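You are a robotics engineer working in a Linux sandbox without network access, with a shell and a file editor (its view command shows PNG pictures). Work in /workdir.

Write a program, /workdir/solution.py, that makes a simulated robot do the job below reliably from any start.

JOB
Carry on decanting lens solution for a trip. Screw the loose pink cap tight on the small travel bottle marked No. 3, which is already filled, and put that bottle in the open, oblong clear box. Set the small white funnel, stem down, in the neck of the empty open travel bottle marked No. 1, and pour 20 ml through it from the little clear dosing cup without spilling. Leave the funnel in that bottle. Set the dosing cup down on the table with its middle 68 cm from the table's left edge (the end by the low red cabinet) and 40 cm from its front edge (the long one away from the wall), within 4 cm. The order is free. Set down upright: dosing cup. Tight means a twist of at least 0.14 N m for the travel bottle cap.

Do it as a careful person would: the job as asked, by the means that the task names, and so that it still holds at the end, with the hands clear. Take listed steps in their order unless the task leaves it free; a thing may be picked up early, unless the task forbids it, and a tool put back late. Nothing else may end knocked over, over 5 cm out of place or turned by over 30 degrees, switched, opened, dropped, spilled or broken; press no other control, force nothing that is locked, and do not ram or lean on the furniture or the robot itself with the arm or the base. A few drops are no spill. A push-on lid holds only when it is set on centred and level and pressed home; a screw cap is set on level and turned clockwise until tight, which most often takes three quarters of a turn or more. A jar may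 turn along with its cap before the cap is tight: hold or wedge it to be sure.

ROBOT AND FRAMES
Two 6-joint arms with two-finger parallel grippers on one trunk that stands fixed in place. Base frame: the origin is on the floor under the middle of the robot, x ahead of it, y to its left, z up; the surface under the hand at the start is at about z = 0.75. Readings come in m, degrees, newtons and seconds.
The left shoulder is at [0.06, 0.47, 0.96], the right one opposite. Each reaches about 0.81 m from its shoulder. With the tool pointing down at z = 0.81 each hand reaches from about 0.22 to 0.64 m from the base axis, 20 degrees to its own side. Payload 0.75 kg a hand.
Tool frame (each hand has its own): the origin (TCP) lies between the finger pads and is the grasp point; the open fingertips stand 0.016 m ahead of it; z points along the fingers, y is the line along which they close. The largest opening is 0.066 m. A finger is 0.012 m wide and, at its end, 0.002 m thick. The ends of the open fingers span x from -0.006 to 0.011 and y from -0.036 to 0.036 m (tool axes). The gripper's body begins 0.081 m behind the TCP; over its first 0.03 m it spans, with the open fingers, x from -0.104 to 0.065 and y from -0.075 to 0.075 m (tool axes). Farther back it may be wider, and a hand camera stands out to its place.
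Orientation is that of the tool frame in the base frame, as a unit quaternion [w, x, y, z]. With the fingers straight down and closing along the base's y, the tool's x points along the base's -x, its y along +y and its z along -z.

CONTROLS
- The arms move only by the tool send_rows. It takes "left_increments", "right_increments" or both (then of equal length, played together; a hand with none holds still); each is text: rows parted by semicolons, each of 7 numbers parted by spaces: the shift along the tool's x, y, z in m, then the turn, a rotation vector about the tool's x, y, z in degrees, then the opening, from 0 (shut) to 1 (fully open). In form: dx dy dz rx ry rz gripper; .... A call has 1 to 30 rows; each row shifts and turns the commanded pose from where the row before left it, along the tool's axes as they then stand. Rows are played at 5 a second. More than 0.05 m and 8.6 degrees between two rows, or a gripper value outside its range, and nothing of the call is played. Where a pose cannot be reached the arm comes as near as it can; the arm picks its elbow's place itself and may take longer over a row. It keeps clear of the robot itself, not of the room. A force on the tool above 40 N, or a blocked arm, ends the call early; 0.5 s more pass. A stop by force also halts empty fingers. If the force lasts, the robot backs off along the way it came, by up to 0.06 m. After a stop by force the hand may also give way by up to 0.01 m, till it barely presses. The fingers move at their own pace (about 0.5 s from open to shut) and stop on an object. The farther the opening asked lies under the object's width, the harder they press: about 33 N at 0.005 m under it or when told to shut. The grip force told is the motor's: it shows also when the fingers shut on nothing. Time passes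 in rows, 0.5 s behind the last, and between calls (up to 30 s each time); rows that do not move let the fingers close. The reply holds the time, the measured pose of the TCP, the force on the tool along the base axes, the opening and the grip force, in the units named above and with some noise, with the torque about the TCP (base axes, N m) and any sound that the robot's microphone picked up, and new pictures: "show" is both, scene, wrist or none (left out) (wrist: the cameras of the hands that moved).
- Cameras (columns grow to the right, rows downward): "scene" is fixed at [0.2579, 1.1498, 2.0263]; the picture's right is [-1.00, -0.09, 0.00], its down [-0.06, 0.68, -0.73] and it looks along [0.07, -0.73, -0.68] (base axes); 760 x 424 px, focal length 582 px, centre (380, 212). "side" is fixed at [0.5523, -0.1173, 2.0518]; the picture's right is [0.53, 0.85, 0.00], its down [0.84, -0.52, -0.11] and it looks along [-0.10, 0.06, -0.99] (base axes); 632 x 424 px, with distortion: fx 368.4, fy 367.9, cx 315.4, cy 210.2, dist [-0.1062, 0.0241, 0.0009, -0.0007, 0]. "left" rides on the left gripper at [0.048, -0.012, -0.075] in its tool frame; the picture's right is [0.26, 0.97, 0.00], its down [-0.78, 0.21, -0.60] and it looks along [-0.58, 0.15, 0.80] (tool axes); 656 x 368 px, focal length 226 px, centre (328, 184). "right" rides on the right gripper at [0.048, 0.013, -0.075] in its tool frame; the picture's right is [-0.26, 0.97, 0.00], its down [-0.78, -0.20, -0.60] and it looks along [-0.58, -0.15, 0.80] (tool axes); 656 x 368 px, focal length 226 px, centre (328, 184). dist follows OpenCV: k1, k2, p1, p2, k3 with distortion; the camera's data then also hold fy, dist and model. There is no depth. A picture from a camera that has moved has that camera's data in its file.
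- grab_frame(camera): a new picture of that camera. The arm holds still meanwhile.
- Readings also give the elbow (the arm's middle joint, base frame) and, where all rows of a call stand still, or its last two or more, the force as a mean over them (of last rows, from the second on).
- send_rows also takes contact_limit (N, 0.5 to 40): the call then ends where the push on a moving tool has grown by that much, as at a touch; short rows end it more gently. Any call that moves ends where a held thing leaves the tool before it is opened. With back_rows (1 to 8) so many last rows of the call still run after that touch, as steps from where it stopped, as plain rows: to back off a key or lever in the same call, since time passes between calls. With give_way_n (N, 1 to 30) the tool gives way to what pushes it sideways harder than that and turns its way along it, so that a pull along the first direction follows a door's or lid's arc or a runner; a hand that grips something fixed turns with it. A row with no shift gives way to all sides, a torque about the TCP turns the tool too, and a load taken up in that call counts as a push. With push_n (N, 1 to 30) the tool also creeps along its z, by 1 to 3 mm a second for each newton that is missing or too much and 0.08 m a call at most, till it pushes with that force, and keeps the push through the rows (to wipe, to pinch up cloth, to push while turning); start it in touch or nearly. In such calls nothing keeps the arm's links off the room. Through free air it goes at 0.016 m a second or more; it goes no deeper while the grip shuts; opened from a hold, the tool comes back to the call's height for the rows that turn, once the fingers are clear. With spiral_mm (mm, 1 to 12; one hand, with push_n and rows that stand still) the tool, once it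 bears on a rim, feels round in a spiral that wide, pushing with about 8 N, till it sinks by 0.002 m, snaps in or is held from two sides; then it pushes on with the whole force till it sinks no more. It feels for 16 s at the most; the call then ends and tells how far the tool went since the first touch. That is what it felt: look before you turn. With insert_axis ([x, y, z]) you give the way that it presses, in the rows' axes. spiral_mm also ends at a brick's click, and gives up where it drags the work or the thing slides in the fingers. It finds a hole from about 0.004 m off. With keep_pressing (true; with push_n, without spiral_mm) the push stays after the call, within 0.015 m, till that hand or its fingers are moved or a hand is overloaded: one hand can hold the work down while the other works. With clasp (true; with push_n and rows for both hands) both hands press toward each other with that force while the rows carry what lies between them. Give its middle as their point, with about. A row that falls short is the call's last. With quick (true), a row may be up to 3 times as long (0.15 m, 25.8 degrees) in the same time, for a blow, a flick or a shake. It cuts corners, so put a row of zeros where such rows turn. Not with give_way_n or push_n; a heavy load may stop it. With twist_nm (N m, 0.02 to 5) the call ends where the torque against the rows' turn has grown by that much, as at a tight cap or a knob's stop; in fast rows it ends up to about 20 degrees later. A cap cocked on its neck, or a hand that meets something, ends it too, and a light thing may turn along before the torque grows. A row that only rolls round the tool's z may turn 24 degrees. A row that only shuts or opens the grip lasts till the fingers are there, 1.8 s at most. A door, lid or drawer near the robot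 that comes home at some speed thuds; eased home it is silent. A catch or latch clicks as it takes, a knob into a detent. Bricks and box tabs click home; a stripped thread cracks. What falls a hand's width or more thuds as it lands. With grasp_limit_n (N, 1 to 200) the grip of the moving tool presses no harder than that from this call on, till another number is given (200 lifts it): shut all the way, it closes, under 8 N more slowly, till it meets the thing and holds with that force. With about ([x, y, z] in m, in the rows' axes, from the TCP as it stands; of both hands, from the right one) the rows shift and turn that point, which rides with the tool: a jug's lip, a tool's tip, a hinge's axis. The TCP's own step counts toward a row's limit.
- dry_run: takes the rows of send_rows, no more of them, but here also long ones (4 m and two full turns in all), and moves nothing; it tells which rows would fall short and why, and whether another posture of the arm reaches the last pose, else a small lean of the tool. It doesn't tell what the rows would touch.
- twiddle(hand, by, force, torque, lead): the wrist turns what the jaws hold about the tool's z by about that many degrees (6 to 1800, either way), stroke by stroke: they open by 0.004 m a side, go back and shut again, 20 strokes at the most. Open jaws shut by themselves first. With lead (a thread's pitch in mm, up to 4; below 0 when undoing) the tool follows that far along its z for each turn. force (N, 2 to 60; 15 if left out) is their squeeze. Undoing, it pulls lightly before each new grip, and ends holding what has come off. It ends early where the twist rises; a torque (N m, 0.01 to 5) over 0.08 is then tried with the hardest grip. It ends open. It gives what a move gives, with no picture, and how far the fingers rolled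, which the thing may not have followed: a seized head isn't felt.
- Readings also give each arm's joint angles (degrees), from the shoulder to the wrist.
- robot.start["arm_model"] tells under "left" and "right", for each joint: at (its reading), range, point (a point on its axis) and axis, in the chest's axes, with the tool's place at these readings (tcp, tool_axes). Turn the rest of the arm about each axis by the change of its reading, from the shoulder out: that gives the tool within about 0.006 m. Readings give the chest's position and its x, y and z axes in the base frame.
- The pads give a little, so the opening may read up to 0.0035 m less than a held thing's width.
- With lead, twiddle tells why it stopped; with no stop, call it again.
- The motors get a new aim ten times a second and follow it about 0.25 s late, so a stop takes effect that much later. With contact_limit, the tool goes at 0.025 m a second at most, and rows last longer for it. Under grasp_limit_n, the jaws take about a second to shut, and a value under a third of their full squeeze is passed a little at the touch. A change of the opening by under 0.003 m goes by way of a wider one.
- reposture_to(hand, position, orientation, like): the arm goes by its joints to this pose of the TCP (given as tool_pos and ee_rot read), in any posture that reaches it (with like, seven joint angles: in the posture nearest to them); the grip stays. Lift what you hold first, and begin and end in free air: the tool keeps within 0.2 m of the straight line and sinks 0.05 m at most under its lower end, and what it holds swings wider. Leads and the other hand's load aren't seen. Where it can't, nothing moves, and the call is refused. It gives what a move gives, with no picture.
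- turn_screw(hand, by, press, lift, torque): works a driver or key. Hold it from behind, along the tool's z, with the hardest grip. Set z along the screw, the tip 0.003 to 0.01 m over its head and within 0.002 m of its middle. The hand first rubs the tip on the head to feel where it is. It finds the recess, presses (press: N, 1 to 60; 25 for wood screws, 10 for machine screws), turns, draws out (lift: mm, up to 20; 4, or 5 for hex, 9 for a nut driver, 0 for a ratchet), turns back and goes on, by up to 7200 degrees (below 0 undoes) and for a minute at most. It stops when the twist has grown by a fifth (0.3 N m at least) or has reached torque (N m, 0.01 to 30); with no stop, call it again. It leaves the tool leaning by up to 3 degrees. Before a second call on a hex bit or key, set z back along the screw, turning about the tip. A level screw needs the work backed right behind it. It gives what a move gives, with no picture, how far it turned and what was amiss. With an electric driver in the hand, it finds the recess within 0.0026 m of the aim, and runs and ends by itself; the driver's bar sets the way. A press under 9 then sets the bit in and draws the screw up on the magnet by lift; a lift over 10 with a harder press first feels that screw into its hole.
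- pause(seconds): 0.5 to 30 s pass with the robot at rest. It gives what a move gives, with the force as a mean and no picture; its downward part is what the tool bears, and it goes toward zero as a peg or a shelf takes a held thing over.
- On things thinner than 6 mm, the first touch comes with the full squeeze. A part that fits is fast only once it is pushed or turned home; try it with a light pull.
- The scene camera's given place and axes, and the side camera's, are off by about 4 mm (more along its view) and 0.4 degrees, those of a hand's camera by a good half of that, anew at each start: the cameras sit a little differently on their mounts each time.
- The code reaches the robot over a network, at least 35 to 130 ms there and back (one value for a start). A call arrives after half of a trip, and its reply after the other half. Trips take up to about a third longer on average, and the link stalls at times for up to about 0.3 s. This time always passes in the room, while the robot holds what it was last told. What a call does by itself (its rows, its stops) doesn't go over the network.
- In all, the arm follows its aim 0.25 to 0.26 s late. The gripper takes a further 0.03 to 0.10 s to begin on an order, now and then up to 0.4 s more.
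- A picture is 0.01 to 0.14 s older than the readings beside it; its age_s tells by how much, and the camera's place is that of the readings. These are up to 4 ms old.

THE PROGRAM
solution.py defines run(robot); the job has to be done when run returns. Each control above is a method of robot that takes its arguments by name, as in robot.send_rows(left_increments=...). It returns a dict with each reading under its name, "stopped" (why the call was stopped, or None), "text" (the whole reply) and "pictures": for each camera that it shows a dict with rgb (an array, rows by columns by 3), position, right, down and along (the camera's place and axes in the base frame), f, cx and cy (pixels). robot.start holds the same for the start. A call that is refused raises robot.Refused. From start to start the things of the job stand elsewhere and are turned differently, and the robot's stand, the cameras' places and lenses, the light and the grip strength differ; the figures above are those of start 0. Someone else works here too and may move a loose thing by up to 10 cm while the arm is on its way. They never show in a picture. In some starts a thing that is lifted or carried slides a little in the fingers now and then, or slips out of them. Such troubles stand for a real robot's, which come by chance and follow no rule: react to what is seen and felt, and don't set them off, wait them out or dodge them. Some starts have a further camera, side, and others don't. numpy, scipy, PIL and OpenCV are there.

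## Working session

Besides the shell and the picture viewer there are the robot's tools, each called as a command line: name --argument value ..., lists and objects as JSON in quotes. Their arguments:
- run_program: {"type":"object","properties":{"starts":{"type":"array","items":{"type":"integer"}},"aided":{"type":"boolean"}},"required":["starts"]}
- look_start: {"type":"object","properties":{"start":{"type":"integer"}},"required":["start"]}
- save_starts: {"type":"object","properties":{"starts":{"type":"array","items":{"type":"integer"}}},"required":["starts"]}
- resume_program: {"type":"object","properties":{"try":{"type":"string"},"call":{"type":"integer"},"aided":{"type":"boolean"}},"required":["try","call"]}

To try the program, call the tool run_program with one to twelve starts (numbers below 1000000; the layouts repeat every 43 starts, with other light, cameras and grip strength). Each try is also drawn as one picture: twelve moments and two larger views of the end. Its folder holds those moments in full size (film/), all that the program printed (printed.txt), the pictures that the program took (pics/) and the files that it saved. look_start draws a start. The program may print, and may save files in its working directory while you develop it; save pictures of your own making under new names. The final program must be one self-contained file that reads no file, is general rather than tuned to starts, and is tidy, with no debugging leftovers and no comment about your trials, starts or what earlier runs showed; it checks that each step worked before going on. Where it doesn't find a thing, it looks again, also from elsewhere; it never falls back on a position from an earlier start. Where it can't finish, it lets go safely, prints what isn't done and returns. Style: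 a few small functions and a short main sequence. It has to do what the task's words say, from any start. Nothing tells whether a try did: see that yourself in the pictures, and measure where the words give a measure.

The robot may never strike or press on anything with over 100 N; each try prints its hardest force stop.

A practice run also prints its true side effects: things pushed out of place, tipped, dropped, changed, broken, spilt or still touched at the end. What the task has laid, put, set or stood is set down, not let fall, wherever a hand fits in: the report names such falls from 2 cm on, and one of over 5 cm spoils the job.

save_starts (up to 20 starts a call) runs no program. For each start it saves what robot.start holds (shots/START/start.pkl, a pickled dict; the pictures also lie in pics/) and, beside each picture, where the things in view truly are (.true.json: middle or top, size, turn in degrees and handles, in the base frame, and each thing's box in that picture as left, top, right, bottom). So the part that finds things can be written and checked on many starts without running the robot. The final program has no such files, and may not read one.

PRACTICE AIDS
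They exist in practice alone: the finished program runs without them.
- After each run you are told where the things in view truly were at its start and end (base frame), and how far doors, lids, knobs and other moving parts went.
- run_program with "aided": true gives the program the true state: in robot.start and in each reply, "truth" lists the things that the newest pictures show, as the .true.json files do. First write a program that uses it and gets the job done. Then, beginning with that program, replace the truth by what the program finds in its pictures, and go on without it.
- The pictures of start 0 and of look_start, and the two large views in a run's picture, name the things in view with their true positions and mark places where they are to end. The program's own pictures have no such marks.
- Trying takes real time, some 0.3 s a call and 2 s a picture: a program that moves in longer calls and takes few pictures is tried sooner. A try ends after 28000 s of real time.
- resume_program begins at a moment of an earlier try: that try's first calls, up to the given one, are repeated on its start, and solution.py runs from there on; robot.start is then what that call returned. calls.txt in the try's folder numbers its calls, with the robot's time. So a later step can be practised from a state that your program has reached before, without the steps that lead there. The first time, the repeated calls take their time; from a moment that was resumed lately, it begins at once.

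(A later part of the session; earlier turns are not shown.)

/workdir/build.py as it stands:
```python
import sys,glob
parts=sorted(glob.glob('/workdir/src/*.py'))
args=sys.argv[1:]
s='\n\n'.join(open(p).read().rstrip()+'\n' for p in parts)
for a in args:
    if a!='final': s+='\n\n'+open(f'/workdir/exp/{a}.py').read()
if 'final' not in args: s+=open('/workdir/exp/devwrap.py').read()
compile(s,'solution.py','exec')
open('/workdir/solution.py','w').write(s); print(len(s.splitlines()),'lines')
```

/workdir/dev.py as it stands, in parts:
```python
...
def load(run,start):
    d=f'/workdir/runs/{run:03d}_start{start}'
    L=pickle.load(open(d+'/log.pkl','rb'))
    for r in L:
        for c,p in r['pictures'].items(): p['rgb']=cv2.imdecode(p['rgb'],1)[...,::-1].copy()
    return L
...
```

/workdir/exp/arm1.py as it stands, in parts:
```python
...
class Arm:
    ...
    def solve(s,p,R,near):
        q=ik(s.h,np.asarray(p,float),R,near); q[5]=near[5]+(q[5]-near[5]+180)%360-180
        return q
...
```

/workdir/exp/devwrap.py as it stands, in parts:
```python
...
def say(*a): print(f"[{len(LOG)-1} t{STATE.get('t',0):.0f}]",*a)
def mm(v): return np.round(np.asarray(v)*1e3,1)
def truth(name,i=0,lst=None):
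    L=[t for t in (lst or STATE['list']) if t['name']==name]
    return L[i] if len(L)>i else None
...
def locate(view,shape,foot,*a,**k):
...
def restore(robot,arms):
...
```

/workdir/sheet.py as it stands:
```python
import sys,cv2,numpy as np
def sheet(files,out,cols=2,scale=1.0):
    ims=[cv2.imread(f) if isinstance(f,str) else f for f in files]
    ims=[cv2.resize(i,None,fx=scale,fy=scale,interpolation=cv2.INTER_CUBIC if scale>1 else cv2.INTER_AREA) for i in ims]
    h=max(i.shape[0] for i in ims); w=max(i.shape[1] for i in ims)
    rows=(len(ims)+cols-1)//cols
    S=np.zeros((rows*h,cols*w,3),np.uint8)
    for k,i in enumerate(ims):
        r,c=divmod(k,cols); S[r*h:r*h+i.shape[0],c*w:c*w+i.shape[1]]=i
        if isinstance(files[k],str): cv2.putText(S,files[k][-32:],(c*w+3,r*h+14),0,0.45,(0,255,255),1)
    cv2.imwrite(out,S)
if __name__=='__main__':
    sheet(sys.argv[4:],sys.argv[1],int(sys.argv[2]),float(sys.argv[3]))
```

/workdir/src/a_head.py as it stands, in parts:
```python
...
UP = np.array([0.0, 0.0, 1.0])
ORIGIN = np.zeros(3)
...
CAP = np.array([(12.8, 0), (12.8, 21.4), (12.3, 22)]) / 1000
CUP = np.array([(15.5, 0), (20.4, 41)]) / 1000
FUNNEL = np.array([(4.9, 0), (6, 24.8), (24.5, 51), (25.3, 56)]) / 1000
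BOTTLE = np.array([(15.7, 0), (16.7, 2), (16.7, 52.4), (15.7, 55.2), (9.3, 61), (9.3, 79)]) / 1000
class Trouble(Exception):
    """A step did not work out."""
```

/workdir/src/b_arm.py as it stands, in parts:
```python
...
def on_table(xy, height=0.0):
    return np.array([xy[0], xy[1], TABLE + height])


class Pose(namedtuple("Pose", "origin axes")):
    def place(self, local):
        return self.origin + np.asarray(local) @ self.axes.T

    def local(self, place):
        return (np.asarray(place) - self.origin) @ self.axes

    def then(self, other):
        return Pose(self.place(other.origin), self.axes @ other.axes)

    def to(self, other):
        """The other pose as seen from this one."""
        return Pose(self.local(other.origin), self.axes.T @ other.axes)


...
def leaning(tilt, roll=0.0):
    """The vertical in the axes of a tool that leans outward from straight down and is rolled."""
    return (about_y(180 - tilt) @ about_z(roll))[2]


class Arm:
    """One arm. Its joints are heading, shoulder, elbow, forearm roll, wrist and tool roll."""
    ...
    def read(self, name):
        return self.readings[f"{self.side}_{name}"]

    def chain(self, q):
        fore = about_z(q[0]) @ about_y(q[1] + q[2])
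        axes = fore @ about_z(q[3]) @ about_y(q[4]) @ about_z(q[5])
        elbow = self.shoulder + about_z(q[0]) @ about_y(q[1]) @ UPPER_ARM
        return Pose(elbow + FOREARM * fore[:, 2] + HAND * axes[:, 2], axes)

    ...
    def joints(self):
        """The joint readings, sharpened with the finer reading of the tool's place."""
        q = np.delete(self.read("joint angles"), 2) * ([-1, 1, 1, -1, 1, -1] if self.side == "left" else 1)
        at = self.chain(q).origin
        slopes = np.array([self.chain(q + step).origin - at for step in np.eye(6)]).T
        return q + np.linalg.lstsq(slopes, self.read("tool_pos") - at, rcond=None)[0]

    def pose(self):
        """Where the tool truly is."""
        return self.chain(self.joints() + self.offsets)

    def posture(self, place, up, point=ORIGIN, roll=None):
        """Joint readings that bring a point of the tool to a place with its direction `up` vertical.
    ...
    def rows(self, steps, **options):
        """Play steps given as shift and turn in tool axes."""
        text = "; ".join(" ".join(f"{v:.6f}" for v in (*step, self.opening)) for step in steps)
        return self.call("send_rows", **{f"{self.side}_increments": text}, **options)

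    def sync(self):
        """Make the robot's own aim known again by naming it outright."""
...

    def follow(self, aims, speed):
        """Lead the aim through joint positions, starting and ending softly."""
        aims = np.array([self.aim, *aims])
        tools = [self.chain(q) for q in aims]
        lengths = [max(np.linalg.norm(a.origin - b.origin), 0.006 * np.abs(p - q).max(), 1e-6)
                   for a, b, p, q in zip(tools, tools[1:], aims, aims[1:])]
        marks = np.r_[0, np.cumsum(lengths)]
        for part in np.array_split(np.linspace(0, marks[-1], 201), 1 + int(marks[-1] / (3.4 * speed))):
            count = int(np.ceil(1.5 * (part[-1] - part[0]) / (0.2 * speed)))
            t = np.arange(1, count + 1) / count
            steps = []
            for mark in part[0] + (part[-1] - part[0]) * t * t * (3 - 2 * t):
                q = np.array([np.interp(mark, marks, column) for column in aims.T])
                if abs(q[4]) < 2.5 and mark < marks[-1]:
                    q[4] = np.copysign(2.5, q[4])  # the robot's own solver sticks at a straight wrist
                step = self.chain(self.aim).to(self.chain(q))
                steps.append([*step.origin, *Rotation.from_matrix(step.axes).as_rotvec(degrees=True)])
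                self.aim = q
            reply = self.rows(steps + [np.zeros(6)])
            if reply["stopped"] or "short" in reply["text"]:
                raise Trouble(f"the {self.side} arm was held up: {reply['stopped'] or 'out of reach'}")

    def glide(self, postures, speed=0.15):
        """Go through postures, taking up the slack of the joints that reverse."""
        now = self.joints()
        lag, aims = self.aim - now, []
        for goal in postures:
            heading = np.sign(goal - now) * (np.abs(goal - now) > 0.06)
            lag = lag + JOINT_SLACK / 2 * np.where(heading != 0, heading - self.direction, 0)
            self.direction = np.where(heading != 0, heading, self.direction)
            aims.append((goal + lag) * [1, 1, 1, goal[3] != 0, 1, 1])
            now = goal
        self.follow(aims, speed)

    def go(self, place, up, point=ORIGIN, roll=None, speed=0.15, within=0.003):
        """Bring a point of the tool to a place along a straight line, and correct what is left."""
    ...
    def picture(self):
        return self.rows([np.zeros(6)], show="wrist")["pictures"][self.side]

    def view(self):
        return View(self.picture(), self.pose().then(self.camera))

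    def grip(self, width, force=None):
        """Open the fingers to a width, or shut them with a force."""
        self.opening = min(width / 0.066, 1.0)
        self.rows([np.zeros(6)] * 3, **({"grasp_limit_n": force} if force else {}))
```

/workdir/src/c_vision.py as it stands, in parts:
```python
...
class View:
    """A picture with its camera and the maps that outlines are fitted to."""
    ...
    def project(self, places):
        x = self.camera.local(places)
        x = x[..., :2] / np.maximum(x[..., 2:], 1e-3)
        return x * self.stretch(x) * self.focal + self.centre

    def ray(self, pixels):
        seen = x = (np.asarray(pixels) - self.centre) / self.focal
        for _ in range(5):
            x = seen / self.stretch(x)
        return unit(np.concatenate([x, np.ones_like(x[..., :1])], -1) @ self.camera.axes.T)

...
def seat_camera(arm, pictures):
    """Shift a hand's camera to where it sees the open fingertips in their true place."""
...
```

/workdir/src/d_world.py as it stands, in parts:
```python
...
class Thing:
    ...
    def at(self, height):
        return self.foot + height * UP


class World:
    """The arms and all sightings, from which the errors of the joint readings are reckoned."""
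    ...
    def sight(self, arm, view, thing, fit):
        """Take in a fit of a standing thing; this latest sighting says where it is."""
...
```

resume_program --try "008_start2" --call 53 --aided true

```text
start 2: the program ran to its end; ended at 117 s after 13 calls; force stops 2, the hardest at 40 N; side effects: spare bottle is still touched; spare bottle/cap is still touched; picture: runs/010_start2/film.png
truly, at the start (base frame, m): travel bottle middle [0.449, 0.245, 0.79], turned -10.0 degrees; travel box middle [0.594, 0.001, 0.78], turned -56.0 degrees; small funnel middle [0.381, 0.113, 0.778], turned -109.0 degrees; travel bottle middle [0.404, -0.084, 0.79], turned -156.0 degrees; dosing cup middle [0.467, -0.336, 0.771], turned 48.0 degrees; table top [0.615, -0.02, 0.75], turned -90.0 degrees; travel bottle cap middle [0.33, 0.19, 0.761], turned -90.0 degrees
truly, at the end (base frame, m): travel bottle middle [0.473, 0.225, 0.791], turned -31.0 degrees; travel box middle [0.594, 0.001, 0.78], turned -56.0 degrees; small funnel middle [0.381, 0.113, 0.778], turned -109.0 degrees; travel bottle middle [0.404, -0.084, 0.79], turned -156.0 degrees; dosing cup middle [0.467, -0.336, 0.771], turned 48.0 degrees; table top [0.615, -0.02, 0.75], turned -90.0 degrees; travel bottle cap middle [0.47, 0.222, 0.824], turned -82.0 degrees; travel bottle cap middle [0.83, 0.03, 0.761], turned -90.0 degrees; lens solution bottle middle [0.896, 0.197, 0.828], turned 94.0 degrees; lens solution bottle cap middle [0.896, 0.197, 0.902], turned 94.0 degrees; lens solution bottle flip lid middle [0.896, 0.197, 0.913], turned to -0.0 degrees (shut 0.0, open 150.0); artificial flower pot middle [0.874, 0.294, 0.848], turned -90.0 degrees
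truly, parts that move: lens solution bottle flip lid turns from 0 (shut) to 150 (open) degrees: -0 at the start, -0 to -0 on the way, -0 at the end
.9] Mz -0.02  | cap ([0.453, 0.243, 0.824], 131.0, 2) b ([0.454, 0.242, 0.79], 118.0, 2) []
[2 t97] open tcp [453.7 246.6 832.6] roll 153 F [-0.8, -0.1, 4.8] Mz -0.01  | cap ([0.455, 0.242, 0.824], 132.0, 0) b ([0.455, 0.242, 0.79], 118.0, 0) []
[3 t100] back tcp [452.7 247.5 830.8] roll -147 F [-5.0, 3.7, 3.7] Mz 0.03  | cap ([0.455, 0.242, 0.824], 132.0, 0) b ([0.455, 0.242, 0.79], 118.0, 0) []
[5 t103] shut tcp [452.9 247.5 830.6] roll -147 F [-1.9, 0.4, 5.4] Mz 0.02  | cap ([0.453, 0.241, 0.824], 132.0, 1) b ([0.454, 0.241, 0.79], 118.0, 1) []
[6 t104] turn tcp [457.  245.3 830.5] roll -117 F [1.2, 0.3, 15.4] Mz -0.02  | cap ([0.455, 0.238, 0.824], 102.0, 2) b ([0.456, 0.238, 0.79], 103.0, 2) []
[7 t106] turn tcp [458.5 244.6 830.2] roll -87 F [2.6, -0.9, 17.7] Mz -0.09  | cap ([0.455, 0.238, 0.824], 72.0, 3) b ([0.456, 0.237, 0.79], 102.0, 3) []
[8 t108] turn tcp [460.9 241.5 829.5] roll -57 F [-2.4, 0.8, 24.5] Mz -0.07  | cap ([0.456, 0.236, 0.824], 41.0, 2) b ([0.457, 0.235, 0.79], 88.0, 2) []
[9 t110] turn tcp [462.9 238.4 828.4] roll -28 F [-4.0, 1.6, 31.8] Mz 0.06  | cap ([0.458, 0.234, 0.823], 11.0, 1) b ([0.457, 0.234, 0.79], 62.0, 1) []
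[10 t112] turn tcp [464.  237.1 827.7] roll 2 F [-9.3, 4.5, 33.5] Mz 0.03  | cap ([0.459, 0.235, 0.823], -18.0, 0) b ([0.459, 0.235, 0.79], 33.0, 0) []
[11 t114] turn tcp [466.1 235.1 824.3] roll 33 F [-7.2, 2.9, 36.4] Mz -0.05  | cap ([0.462, 0.234, 0.823], -43.0, 1) b ([0.462, 0.235, 0.79], 8.0, 1) []
[12 t115] turn tcp [466.5 232.4 825. ] roll 48 F [-2.2, 0.8, 1.6] Mz -0.09 stopped in row 5 (left hand): the force on the tool passed its limit at 40 N (the readings are from after the stop); the commanded pose is now the measured one | cap ([0.464, 0.232, 0.824], -58.0, 2) b ([0.465, 0.233, 0.79], -7.0, 2) ['stops so far: 1, the hardest at 40 N', 'stopped in row 5 (left hand): the force on the tool passed its limit at 40 N (the readings are from after the stop); the commanded pose is now the measured one']
[13 t117] turn tcp [471.1 223.3 825.7] roll 74 F [-1.8, 1.5, 2.8] Mz -0.07 stopped in row 6 (left hand): the force on the tool passed its limit at 40 N (the readings are from after the stop); the commanded pose is now the measured one | cap ([0.47, 0.222, 0.824], -82.0, 6) b ([0.473, 0.225, 0.791], -31.0, 6) ['stops so far: 2, the hardest at 40 N', 'stopped in row 6 (left hand): the force on the tool passed its limit at 40 N (the readings are from after the stop); the commanded pose is now the measured one']
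```

```bash
cd /workdir && cat > exp/common.py <<'EOF'
NAMES=dict(cap=('travel bottle cap',0),b3=('travel bottle',0),b1=('travel bottle',1),funnel=('small funnel',0),cup=('dosing cup',0),box=('travel box',0))
SHAPES=dict(cap=CAP,b3=BOTTLE,b1=BOTTLE,funnel=FUNNEL,cup=CUP)
def things_from_truth():
    rng=np.random.default_rng(0); STATE['true0']={k:on_table(truth(*NAMES[k])['centre']) for k in NAMES}
    return {k:Thing(k,SHAPES[k],STATE['true0'][k][:2]+rng.normal(0,0.005,2)) for k in SHAPES}
def look(w,arm,th,tilt,roll,d,span=0.025):
    arm.go(th.at(th.height/2),leaning(tilt,roll),np.array([0,0,d]),roll=roll if tilt==0 else None,within=0.006,speed=0.25)
    v=arm.view(); fit=locate(v,th.shape,th.foot,span=span,lean=3); before=fit.foot.copy()
    w.sight(arm,v,th,fit); true=STATE.get('true0',{}).get(th.name,th.foot)
    say(arm.side[0],th.name,tilt,roll,d,'score %.2f'%fit.score,'before',mm(before-true),'after',mm(th.foot-true),'off',np.round(arm.offsets,1))
    return v.picture
def park(arm):
    arm.glide([arm.posture(arm.shoulder+[0.27,0,0.06],-UP,roll=0)],0.3)
def st(arm,tag,*names):
    extra=[l for l in arm.readings['text'].split('\n') if not l.startswith(('left','right','t:','chest'))][:3]
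    ts=[truth(*NAMES[n]) for n in names]
    say(tag,arm.side[0],'tcp',mm(arm.pose().origin),'q',np.round(arm.joints()),'F',arm.read('wrist_force'),'M',arm.read('moment'),'gap',arm.read('finger_gap'),arm.read('finger_force'),[t and (t['centre'],t['yaw'],t['tilt']) for t in ts],extra or '')
EOF
cat > exp/e5.py <<'EOF'
def run(robot):
    w=World(robot); T=things_from_truth(); L,R=w.arms
    for a in w.arms: a.sync(); park(a)
    pics=[look(w,R,T['cup'],0,0,0.16),look(w,R,T['cup'],0,90,0.14),look(w,R,T['b1'],0,0,0.14),look(w,R,T['b1'],40,0,0.14),look(w,R,T['funnel'],40,0,0.14)]
    c=R.camera.origin; seat_camera(R,pics); say('mount',mm(R.camera.origin-c))
    look(w,R,T['cup'],45,0,0.14); park(R)
    pics=[look(w,L,T['funnel'],40,0,0.14),look(w,L,T['b3'],35,0,0.13),look(w,L,T['cap'],0,-60,0.14),look(w,L,T['cap'],0,-150,0.14)]
    c=L.camera.origin; seat_camera(L,pics); say('mount',mm(L.camera.origin-c))
    cap,b=T['cap'],T['b3']
    look(w,L,cap,0,-160,0.06,0.01)
    L.go(cap.at(0.045),-UP,within=0.001); L.go(cap.at(0.021),-UP,speed=0.05,within=0.001)
    v=L.view(); fit=locate(v,CAP,cap.foot,span=0.006); say('cap in tool',mm(L.pose().local(fit.foot)),fit.score)
    L.grip(0,200); L.go(cap.at(0.17),-UP,speed=0.1)
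    v=L.view(); fit=locate(v,CAP,L.pose().place([0,0,0.021]),span=0.006,lean=5); held=L.pose().local(fit.foot); up=fit.axis@L.pose().axes; say('cap in tool',mm(held),up,fit.score)
    for h in (0.15,0.125):
        L.go(b.at(h),-UP,held); v=L.view(); fit=locate(v,BOTTLE,b.foot,span=0.02); w.sight(L,v,b,fit); say('b3',mm(b.foot-STATE['true0']['b3']),fit.score)
    L.go(b.at(0.088),-UP,held,speed=0.05,within=0.001); L.picture(); st(L,'over','cap','b3')
    L.go(b.at(0.070),-UP,held,speed=0.03,within=1); L.picture(); st(L,'down','cap','b3')
    L.rows([np.zeros(6)]*6,push_n=5,show='wrist'); st(L,'push','cap','b3')
    L.rows([[0,0,0,0,0,15]]*21,push_n=6,show='wrist'); st(L,'turned','cap','b3')
    L.sync(); st(L,'sync')
    L.go(L.pose().origin+[0,0,0.02],-UP,speed=0.05,within=1); L.picture(); st(L,'lift','cap','b3')
    L.go(L.pose().origin+[0,0,0.13],-UP); L.go(np.array([0.33,0.12,1.0]),-UP,roll=0); L.picture(); st(L,'meet','cap','b3')
    body=L.pose().place([0,0,0.058])
    R.go(body,leaning(90),np.array([0,0,0.12])); R.picture(); st(R,'near'); robot.grab_frame(camera='scene')
    R.go(body,leaning(90),np.array([0,0,0.06])); R.picture(); st(R,'near')
    R.go(body,leaning(90),ORIGIN,speed=0.05,within=0.002); R.picture(); st(R,'at','cap','b3'); robot.grab_frame(camera='scene'); robot.grab_frame(camera='side')
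EOF
python3 build.py common e5
```

```text
586 lines
```

run_program --starts '[2]' --aided true

```text
start 2: the program ran to its end; ended at 1 s after 2 calls; force stops 0; side effects: none; picture: runs/011_start2/film.png
truly, at the start (base frame, m): travel bottle middle [0.449, 0.245, 0.79], turned -10.0 degrees; travel box middle [0.594, 0.001, 0.78], turned -56.0 degrees; small funnel middle [0.381, 0.113, 0.778], turned -109.0 degrees; travel bottle middle [0.404, -0.084, 0.79], turned -156.0 degrees; dosing cup middle [0.467, -0.336, 0.771], turned 48.0 degrees; table top [0.615, -0.02, 0.75], turned -90.0 degrees; travel bottle cap middle [0.33, 0.19, 0.761], turned -90.0 degrees
truly, at the end (base frame, m): travel bottle middle [0.449, 0.245, 0.79], turned -10.0 degrees; travel box middle [0.594, 0.001, 0.78], turned -56.0 degrees; small funnel middle [0.381, 0.113, 0.778], turned -109.0 degrees; travel bottle middle [0.404, -0.084, 0.79], turned -156.0 degrees; dosing cup middle [0.467, -0.336, 0.771], turned 48.0 degrees; table top [0.615, -0.02, 0.75], turned -90.0 degrees; travel bottle cap middle [0.33, 0.19, 0.761], turned -90.0 degrees
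~~~^^^^^^^^^^^^^^^^^^^^^^^^^^^^^^^^^^^^^^^^^^^^^^^^^^^^^^^^^^
  File "solution.py", line 214, in glide
    self.follow(aims, speed)
    ~~~~~~~~~~~^^^^^^^^^^^^^
  File "solution.py", line 200, in follow
    reply = self.rows(steps + [np.zeros(6)])
  File "solution.py", line 171, in rows
    return self.call("send_rows", **{f"{self.side}_increments": text}, **options)
           ~~~~~~~~~^^^^^^^^^^^^^^^^^^^^^^^^^^^^^^^^^^^^^^^^^^^^^^^^^^^^^^^^^^^^^
  File "solution.py", line 162, in call
    reply = getattr(self.robot, control)(**arguments)
  File "solution.py", line 542, in f
    rep=getattr(s._r,name)(**a); s._keep(name,a,rep); return rep
           ~~~~~~~~~~~~^^
Refused: row 3 steps farther than a row can; nothing moved
```

```bash
cd /workdir && python3 - <<'EOF'
s=open('src/b_arm.py').read()
a=s.index("    def follow("); b=s.index("    def glide(")
s=s[:a]+'''    def step(self, start, end):
        """The row that leads from one posture to another."""
        step = self.chain(start).to(self.chain(end))
        return np.r_[step.origin, Rotation.from_matrix(step.axes).as_rotvec(degrees=True)]

    def follow(self, aims, speed):
        """Lead the aim through joint positions, starting and ending softly."""
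        aims = np.vstack([self.aim, *(np.linspace(p, q, 2 + int(np.abs(p - q).max() / 8))[1:]
                                      for p, q in zip([self.aim, *aims], aims))])
        lengths = [max(*np.linalg.norm(self.step(p, q).reshape(2, 3), axis=1) * [1, 0.0065], 0.006 * np.abs(p - q).max())
                   for p, q in zip(aims, aims[1:])]
        marks = np.r_[0, np.cumsum(np.add(lengths, 1e-6))]
        ends = np.linspace(0, marks[-1], 2 + int(marks[-1] / (3.8 * speed)))
        for start, end in zip(ends, ends[1:]):
            t = np.linspace(0, 1, 2 + int(1.5 * (end - start) / (0.2 * speed)))[1:]
            steps = []
            for mark in start + (end - start) * t * t * (3 - 2 * t):
                q = np.array([np.interp(mark, marks, column) for column in aims.T])
                if abs(q[4]) < 2 and mark < marks[-1]:
                    q[4] = np.copysign(2, q[4])  # the robot's own solver sticks at a straight wrist
                steps.append(self.step(self.aim, q))
                self.aim = q
            reply = self.rows(steps + [np.zeros(6)])
            if reply["stopped"] or "short" in reply["text"]:
                raise Trouble(f"the {self.side} arm was held up: {reply['stopped'] or 'out of reach'}")

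'''+s[b:]
open('src/b_arm.py','w').write(s)
EOF
sed -i 's/,0.3)$/,0.2)/; s/speed=0.25/speed=0.2/' exp/common.py; python3 build.py common e5
```

```text
590 lines
```

run_program --starts '[2]' --aided true

```text
start 2: the program ran to its end; ended at 148 s after 76 calls; force stops 0; side effects: spare bottle/cap is still touched; picture: runs/012_start2/film.png
truly, at the start (base frame, m): travel bottle middle [0.449, 0.245, 0.79], turned -10.0 degrees; travel box middle [0.594, 0.001, 0.78], turned -56.0 degrees; small funnel middle [0.381, 0.113, 0.778], turned -109.0 degrees; travel bottle middle [0.404, -0.084, 0.79], turned -156.0 degrees; dosing cup middle [0.467, -0.336, 0.771], turned 48.0 degrees; table top [0.615, -0.02, 0.75], turned -90.0 degrees; travel bottle cap middle [0.33, 0.19, 0.761], turned -90.0 degrees
truly, at the end (base frame, m): travel bottle middle [0.329, 0.117, 0.952], turned 101.0 degrees; travel box middle [0.594, 0.001, 0.78], turned -56.0 degrees; small funnel middle [0.381, 0.113, 0.778], turned -109.0 degrees; travel bottle middle [0.404, -0.084, 0.79], turned -156.0 degrees; dosing cup middle [0.467, -0.336, 0.771], turned 48.0 degrees; table top [0.615, -0.02, 0.75], turned -90.0 degrees; travel bottle cap middle [0.329, 0.117, 0.986], turned 103.0 degrees
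truly, parts that move: lens solution bottle flip lid turns from 0 (shut) to 150 (open) degrees: -0 at the start, -0 to -0 on the way, -0 at the end
0.4  0.2 -0.8  0.1]
[24 t59] l cap 0 -60 0.14 score 0.91 before [-14.7 -12.6  -1.2] after [-5.3 -2.  -0.4] off [-1.4  0.7 -0.6  2.8 -0.4 -0.1]
[26 t65] l cap 0 -150 0.14 score 0.92 before [-2.9 -4.7 -3.4] after [-4.7 -4.3 -0.8] off [-1.4  0.5 -0.7  2.6  0.2 -2.4]
[26 t65] mount [-2.  -0.5  2.1]
[28 t68] l cap 0 -160 0.06 score 0.81 before [-2.2 -1.9 -0.9] after [-0.5  1.8  0.1] off [-1.4  0.1 -0.2  3.6 -0.  -1.8]
[41 t83] cap in tool [ 0.5  0.1 18.6] 0.8072020528582525
[44 t89] cap in tool [-0.3  0.9 20.2] [-0.0154 -0.0127 -0.9998] 0.4253307905829736
[47 t93] b3 [-2.1  2.6 -1.8] 0.5484264713839923
[49 t95] b3 [-1.7  2.6 -0.3] 0.43012917615100377
[51 t98] over l tcp [447.7 248.9 858.5] q [ -28.   26.   93.   -4.   61. -162.] F [1.3, -0.7, 4.6] M [0.2, 0.2, -0.06] gap 0.025 32.8 [([0.449, 0.246, 0.849], -72.0, 0), ([0.449, 0.245, 0.79], -10.0, 0)] 
[53 t100] down l tcp [449.7 248.4 840.3] q [ -28.   28.   94.   -4.   58. -163.] F [2.9, -1.2, 5.7] M [0.14, 0.29, 0.01] gap 0.025 33.3 [([0.451, 0.246, 0.831], -71.0, 0), ([0.449, 0.245, 0.79], -10.0, 0)] 
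[54 t102] push l tcp [450.5 247.5 835.7] q [ -28.   28.   94.   -4.   57. -163.] F [2.1, 0.1, 14.9] M [0.22, 0.21, -0.08] gap 0.025 33.5 [([0.452, 0.245, 0.826], -71.0, 0), ([0.451, 0.245, 0.79], -10.0, 0)] 
[55 t107] turned l tcp [449.7 245.9 833.4] q [-29.  28.  94.  -4.  57. 152.] F [-6.6, 2.1, 7.9] M [0.06, -0.15, -0.06] gap 0.025 32.4 [([0.451, 0.244, 0.824], -26.0, 1), ([0.451, 0.243, 0.79], -28.0, 1)] 
[56 t108] sync l tcp [449.7 245.9 833.4] q [-29.  28.  94.  -4.  57. 152.] F [0.3, -0.2, 7.7] M [0.15, 0.13, -0.09] gap 0.025 33.0 [] 
[58 t111] lift l tcp [445.  247.8 841.6] q [-29.  28.  93.  -4.  61. 151.] F [-4.7, 1.1, -7.0] M [-0.06, -0.32, -0.08] gap 0.025 33.1 [([0.446, 0.246, 0.832], -25.0, 2), ([0.445, 0.246, 0.798], -27.0, 2)] 
[63 t126] meet l tcp [ 329.7  119.6 1000. ] q [-51.  17.  79.  -4.  84.   0.] F [1.7, -2.1, 6.2] M [0.27, 0.03, -0.05] gap 0.025 33.1 [([0.33, 0.116, 0.99], 103.0, 1), ([0.331, 0.116, 0.956], 101.0, 1)] 
[68 t139] near r tcp [280.   10.9 941.7] q [ 67.  26. 125.   0. -62.  -0.] F [-0.9, -3.7, -11.9] M [0.32, -0.15, -0.02] gap 0.066 0.1 [] 
[72 t143] near r tcp [302.3  66.8 942.2] q [ 67.  32. 111.  -0. -54.  -1.] F [-5.0, -13.4, 4.1] M [0.36, -0.15, -0.06] gap 0.066 0.1 [] 
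[74 t147] at r tcp [329.5 120.2 940.5] q [ 67.  39.  95.  -0. -46.  -1.] F [-7.6, -15.5, 4.9] M [0.4, -0.1, -0.06] gap 0.066 0.1 [([0.329, 0.117, 0.986], 103.0, 1), ([0.329, 0.117, 0.952], 101.0, 1)]
```

```bash
cd /workdir && ls runs/012_start2/pics/*.png | tail -8; python3 sheet.py v/a.png 2 1 $(ls runs/012_start2/pics/*.png | tail -7 | head -6); head -12 runs/012_start2/printed.txt | cut -c1-200
```

```text
runs/012_start2/pics/075_left.png
runs/012_start2/pics/082_left.png
runs/012_start2/pics/089_right.png
runs/012_start2/pics/090_scene.png
runs/012_start2/pics/093_right.png
runs/012_start2/pics/095_right.png
runs/012_start2/pics/097_scene.png
runs/012_start2/pics/098_side.png
[6 t12] r cup 0 0 0.16 score 0.85 before [ 7.  -2.7  1. ] after [-1.2 -5.5 -0.1] off [-0.  -0.   0.3 -0.1  0.9  0. ]
[8 t18] r cup 0 90 0.14 score 0.67 before [-3.7 -4.8 -0. ] after [-4.7 -3.4 -0.2] off [-0.3  0.1  0.2  0.5  1.1 -0.4]
[11 t27] r b1 0 0 0.14 score 0.77 before [-0.6 -1.7  2.1] after [-2.   0.3  0.6] off [-0.2  0.2  0.1  0.7  1.  -0.4]
[13 t32] r b1 40 0 0.14 score 0.69 before [-5.   1.1  0.9] after [-3.6  0.6  0.2] off [-0.6  0.3 -0.   1.4  1.2 -0.2]
[15 t36] r funnel 40 0 0.14 score 0.86 before [-4.   1.  -0.4] after [-1.3  0.3  0. ] off [-0.8  0.3 -0.   1.4  1.1 -0.3]
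[15 t36] mount [0.3 0.7 0.8]
[17 t41] r cup 45 0 0.14 score 0.70 before [-1.8  1.  -0.7] after [-2.6 -0.4 -0.2] off [-1.   0.1  0.2  1.7  1.  -0.6]
[20 t51] l funnel 40 0 0.14 score 0.90 before [ 4.7 12.9  0.1] after [-0.9  2.1  0.2] off [-1.4  0.5 -0.4 -0.3 -0.5  0. ]
[22 t54] l b3 35 0 0.13 score 0.77 before [-2.  -2.1  1.1] after [-1.  -1.   0.3] off [-1.3  0.7 -0.4  0.2 -0.8  0.1]
[24 t59] l cap 0 -60 0.14 score 0.91 before [-14.7 -12.6  -1.2] after [-5.3 -2.  -0.4] off [-1.4  0.7 -0.6  2.8 -0.4 -0.1]
[26 t65] l cap 0 -150 0.14 score 0.92 before [-2.9 -4.7 -3.4] after [-4.7 -4.3 -0.8] off [-1.4  0.5 -0.7  2.6  0.2 -2.4]
[26 t65] mount [-2.  -0.5  2.1]
```

View /workdir/v/a.png

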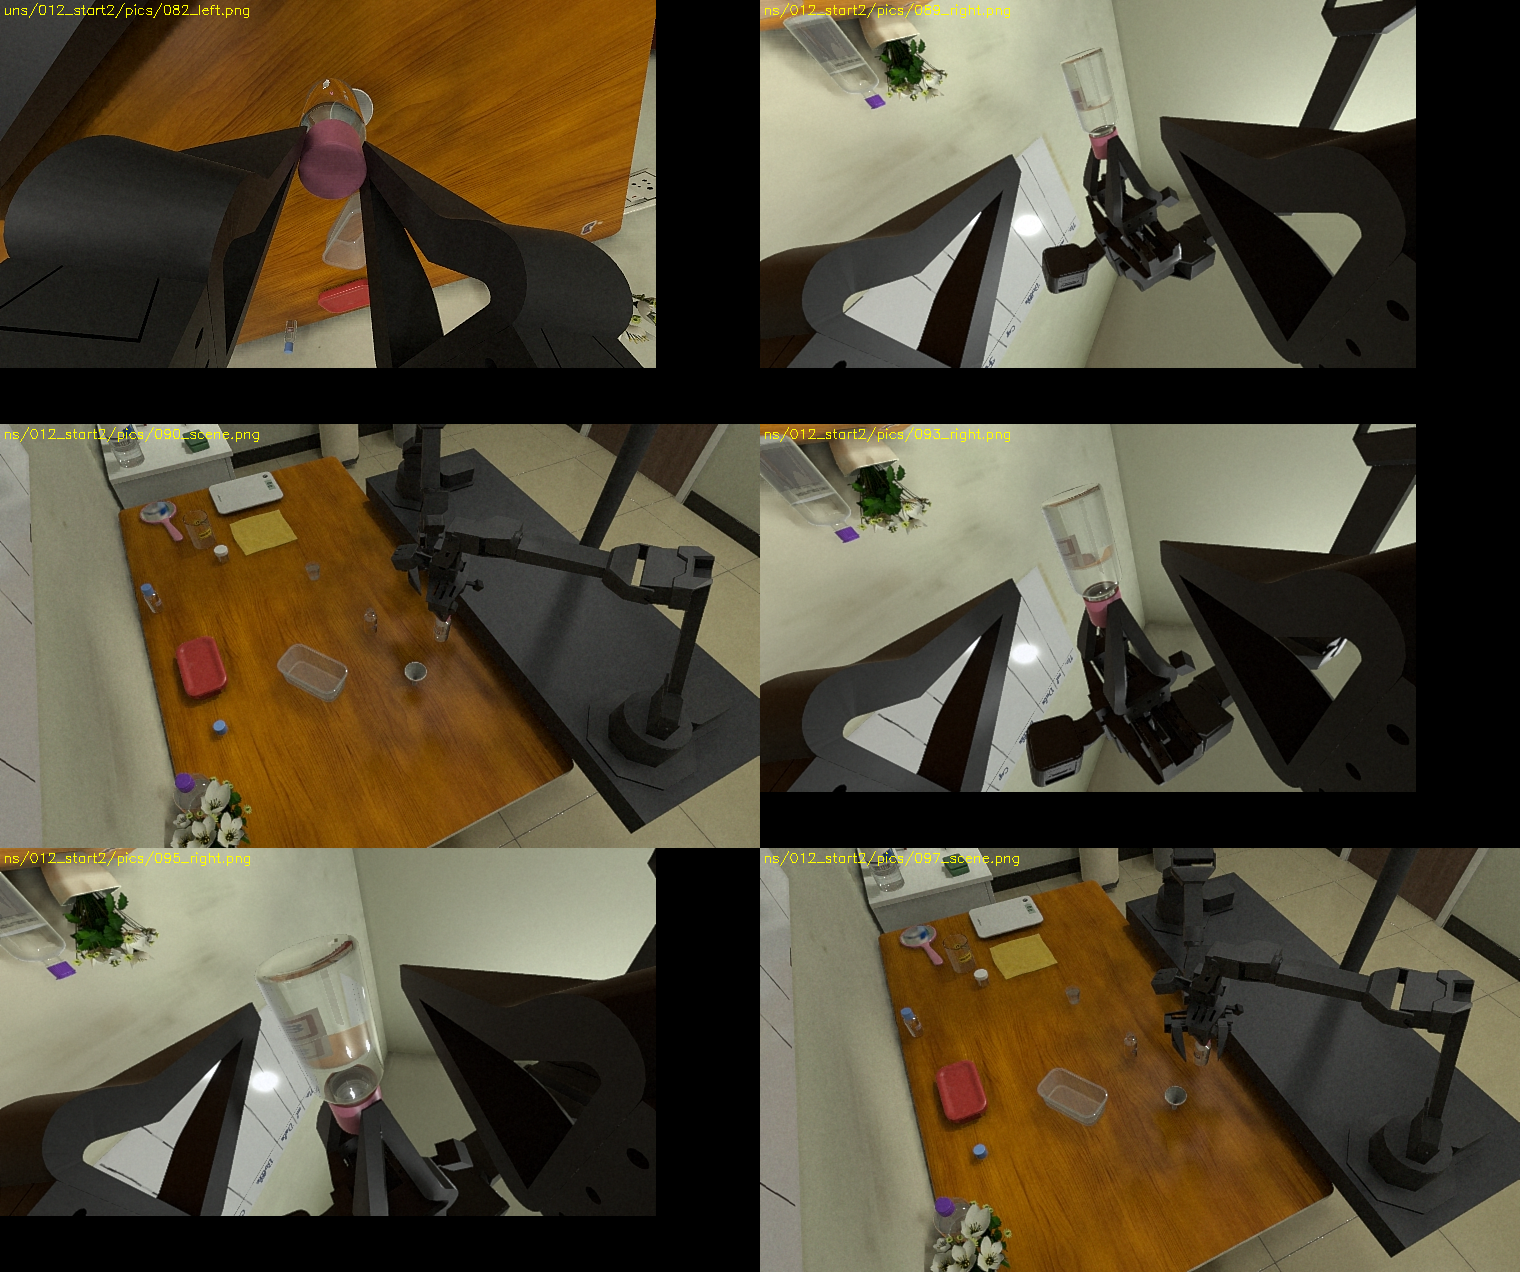

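View /workdir/runs/012_start2/fits0.jpg

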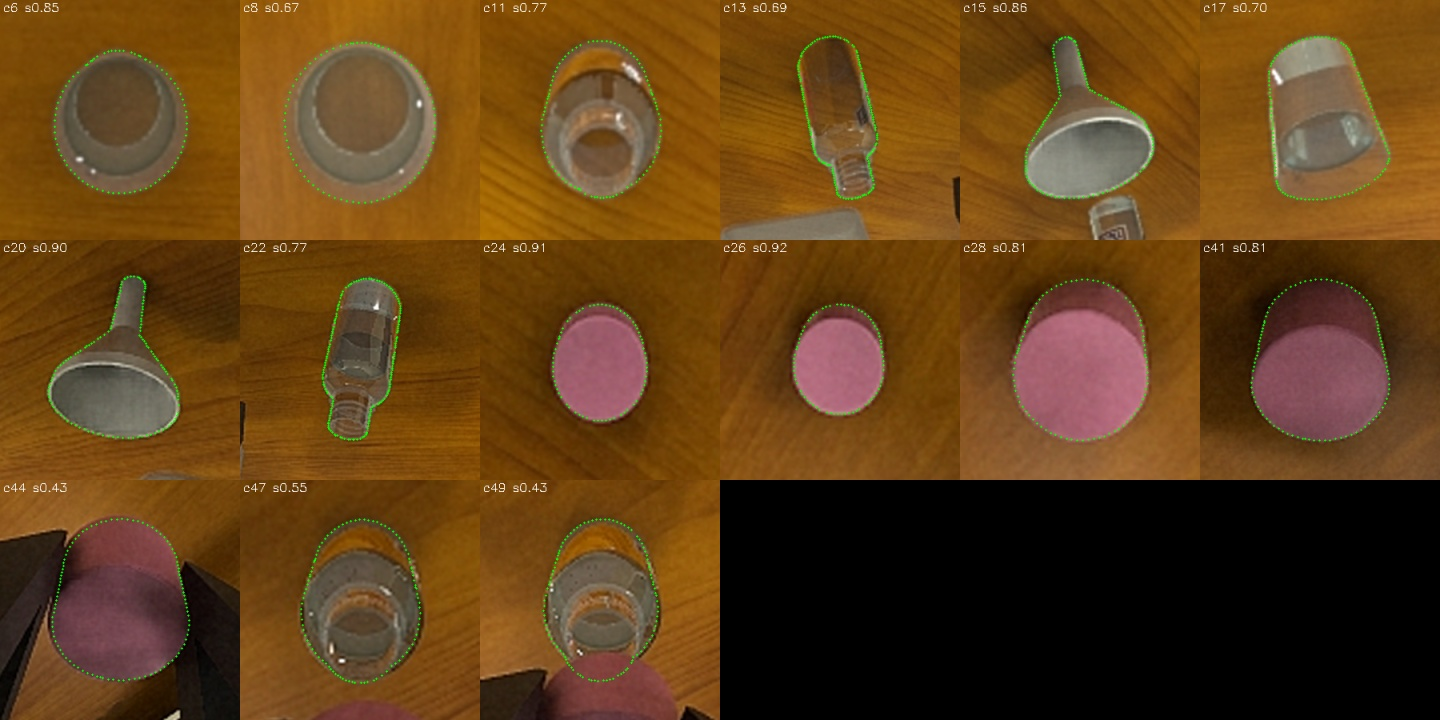

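```bash
cd /workdir && cat > state.py <<'EOF'
import sys,pickle,glob
d=glob.glob(f'/workdir/runs/{int(sys.argv[1]):03d}_*')[0]
L=pickle.load(open(d+'/log.pkl','rb')); n=int(sys.argv[2])
first=sum(1 for _ in open(d+'/calls.txt'))-(len(L)-1)
open('/workdir/exp/state.py','w').write('ARMS='+repr(L[n-first]['arms'])+'\n'); print(d,first,L[n-first]['call'])
EOF
python3 state.py 12 74
cat > exp/e6.py <<'EOF'
def run(robot):
    w=restore(robot,ARMS); L,R=w.arms
    R.grip(0,200); R.picture(); st(R,'held','cap','b3'); st(L,'')
    for i in range(14):
        L.rows([[0,0,0,0,0,2.5]]*2+[np.zeros(6)]*2,show='wrist'); 
        c,b=truth(*NAMES['cap']),truth(*NAMES['b3'])
        say('lag %.1f'%(L.aim[5]+5*(i+1)-L.joints()[5]),'roll %.1f'%L.joints()[5],'Mz',L.read('moment')[2],R.read('moment'),'rel',c['yaw']-b['yaw'],c['yaw'],b['yaw'],b['tilt'],[l for l in L.readings['text'].split('\n') if not l.startswith(('left','right','t:','chest'))])
    st(L,'')
EOF
python3 build.py common state e6
```

```text
/workdir/runs/012_start2 0 send_rows
574 lines
```

resume_program --try "012_start2" --call 74 --aided true

```text
start 2: the program ran to its end; ended at 170 s after 16 calls; force stops 0; side effects: spare bottle is still touched; spare bottle/cap is still touched; picture: runs/013_start2/film.png
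truly, at the start (base frame, m): travel bottle middle [0.449, 0.245, 0.79], turned -10.0 degrees; travel box middle [0.594, 0.001, 0.78], turned -56.0 degrees; small funnel middle [0.381, 0.113, 0.778], turned -109.0 degrees; travel bottle middle [0.404, -0.084, 0.79], turned -156.0 degrees; dosing cup middle [0.467, -0.336, 0.771], turned 48.0 degrees; table top [0.615, -0.02, 0.75], turned -90.0 degrees; travel bottle cap middle [0.33, 0.19, 0.761], turned -90.0 degrees
truly, at the end (base frame, m): travel bottle middle [0.331, 0.117, 0.95], turned 101.0 degrees; travel box middle [0.594, 0.001, 0.78], turned -56.0 degrees; small funnel middle [0.381, 0.113, 0.778], turned -109.0 degrees; travel bottle middle [0.404, -0.084, 0.79], turned -156.0 degrees; dosing cup middle [0.467, -0.336, 0.771], turned 48.0 degrees; table top [0.615, -0.02, 0.75], turned -90.0 degrees; travel bottle cap middle [0.331, 0.117, 0.983], turned 39.0 degrees
truly, parts that move: lens solution bottle flip lid turns from 0 (shut) to 150 (open) degrees: -0 at the start, -0 to -0 on the way, -0 at the end
[2 t150] held r tcp [329.1 120.8 939.9] q [ 67.  39.  95.  -0. -45.  -1.] F [-5.9, -12.0, 3.0] M [0.44, -0.23, -0.01] gap 0.0293 32.9 [([0.329, 0.117, 0.985], 103.0, 1), ([0.329, 0.117, 0.951], 102.0, 1)] 
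[2 t150]  l tcp [328.6 120.1 995.6] q [-51.  17.  79.  -4.  84.   0.] F [-1.3, 2.7, 0.7] M [-0.11, 0.06, -0.01] gap 0.025 33.0 [] 
[3 t151] lag 0.5 roll 4.5 Mz 0.11 [0.44, -0.27, -0.04] rel -3.0 99.0 102.0 1 []
[4 t153] lag 0.5 roll 9.5 Mz 0.05 [0.43, -0.18, -0.05] rel -8.0 94.0 102.0 1 []
[5 t154] lag 0.5 roll 14.5 Mz 0.09 [0.3, -0.16, -0.1] rel -13.0 89.0 102.0 1 []
[6 t156] lag 0.2 roll 19.8 Mz 0.01 [0.32, -0.21, -0.09] rel -18.0 84.0 102.0 1 []
[7 t157] lag 0.4 roll 24.6 Mz 0.08 [0.15, -0.14, -0.03] rel -23.0 79.0 102.0 0 []
[8 t158] lag 0.4 roll 29.6 Mz 0.09 [0.16, -0.11, -0.02] rel -28.0 74.0 102.0 0 []
[9 t160] lag 0.4 roll 34.6 Mz 0.1 [0.02, -0.03, -0.03] rel -33.0 69.0 102.0 0 []
[10 t161] lag 0.6 roll 39.4 Mz 0.16 [-0.02, 0.0, -0.07] rel -38.0 64.0 102.0 0 []
[11 t163] lag 0.6 roll 44.4 Mz 0.17 [0.06, -0.06, -0.14] rel -43.0 59.0 102.0 0 []
[12 t164] lag 0.8 roll 49.2 Mz 0.21 [0.02, -0.05, -0.15] rel -47.0 55.0 102.0 0 []
[13 t166] lag 1.1 roll 53.9 Mz 0.27 [0.03, -0.1, -0.17] rel -52.0 50.0 102.0 0 []
[14 t167] lag 1.4 roll 58.6 Mz 0.29 [0.03, -0.08, -0.31] rel -57.0 45.0 102.0 0 []
[15 t168] lag 1.2 roll 63.8 Mz 0.32 [0.01, -0.08, -0.29] rel -62.0 40.0 102.0 0 []
[16 t170] lag 1.8 roll 68.2 Mz 0.55 [-0.04, -0.11, -0.38] rel -62.0 39.0 101.0 0 []
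[16 t170]  l tcp [329.9 120.8 993.3] q [-51.  17.  80.  -4.  84.  68.] F [0.1, -0.9, 0.0] M [-0.15, -0.02, 0.55] gap 0.0247 32.4 []
```

```bash
cd /workdir && cat > d2.py <<'EOF'
import pickle,glob,json,sys
exec(''.join(open(p).read()+'\n' for p in sorted(glob.glob('/workdir/src/*.py'))))
from sheet import sheet
np.set_printoptions(precision=4,suppress=True,linewidth=170)
def mm(v): return np.round(np.asarray(v)*1e3,1)
def load(run,start='*'):
    d=glob.glob(f'/workdir/runs/{run:03d}_start{start}')[0]
    L=pickle.load(open(d+'/log.pkl','rb'))
    for r in L:
        for c,p in r['pictures'].items(): p['rgb']=cv2.imdecode(p['rgb'],1)[...,::-1].copy()
    return L
def shot(s):
    st=pickle.load(open(f'/workdir/shots/{s}/start.pkl','rb'))
    T={}
    for c in st['pictures']:
        for t in json.load(open(f'/workdir/shots/{s}/pics/000_{c}.true.json'))['things']:
            T[(t['name'],tuple(t.get('centre',t.get('top'))))]=t
    return st,list(T.values())
def logview(r,side):
    a=Arm(None,side,r); d=r['arms'][side]; a.offsets=np.array(d['offsets']); a.camera=Pose(*map(np.array,d['camera']))
    return a,View(r['pictures'][side],a.pose().then(a.camera))
def zoom(view,centre,r,size=500):
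    z=size/(2*r); M=np.array([[z,0,size/2-z*centre[0]],[0,z,size/2-z*centre[1]]])
    return cv2.warpAffine(view.picture['rgb'][...,::-1].copy(),M,(size,size),flags=cv2.INTER_CUBIC),M
def dots(im,M,px,col):
    for p in px: cv2.circle(im,tuple(np.round(M@[*p,1]).astype(int).tolist()),1,col,-1)
EOF
cat > t8.py <<'EOF'
from d2 import *
L=load(12); ims=[]
for i in (17,6,8):
    a,v=logview(L[i],'right'); fit=locate(v,CUP,on_table([.465,-.337]),lean=2)
    im,M=zoom(v,v.project(fit.foot+0.02*UP),32)
    t=np.linspace(0,2*np.pi,24)
    for h,col in ((0.025,(255,0,0)),(0.031,(0,255,0))):
        r=np.interp(h,CUP[:,1],CUP[:,0])-0.0008
        dots(im,M,v.project(fit.foot+h*fit.axis+r*np.c_[np.cos(t),np.sin(t),0*t]),col)
    ims.append(im)
cv2.imwrite('v/a.png',np.hstack(ims))
# platform corners
st,T=shot(0); sc,sd=View(st['pictures']['scene']),View(st['pictures']['side'])
def tri(*obs):
    A=0;b=0
    for v,p in obs:
        d=v.ray(np.array(p,float)); P=np.eye(3)-np.outer(d,d); A=A+P; b=b+P@v.camera.origin
    return np.linalg.solve(A,b)
print(tri((sc,(449,125)),(sd,(137,232))),tri((sc,(568,130)),(sd,(85,134))))
EOF
python3 t8.py
```

```text
[ 0.1751 -0.599   0.8341] [-0.2408 -0.6018  0.8337]
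```

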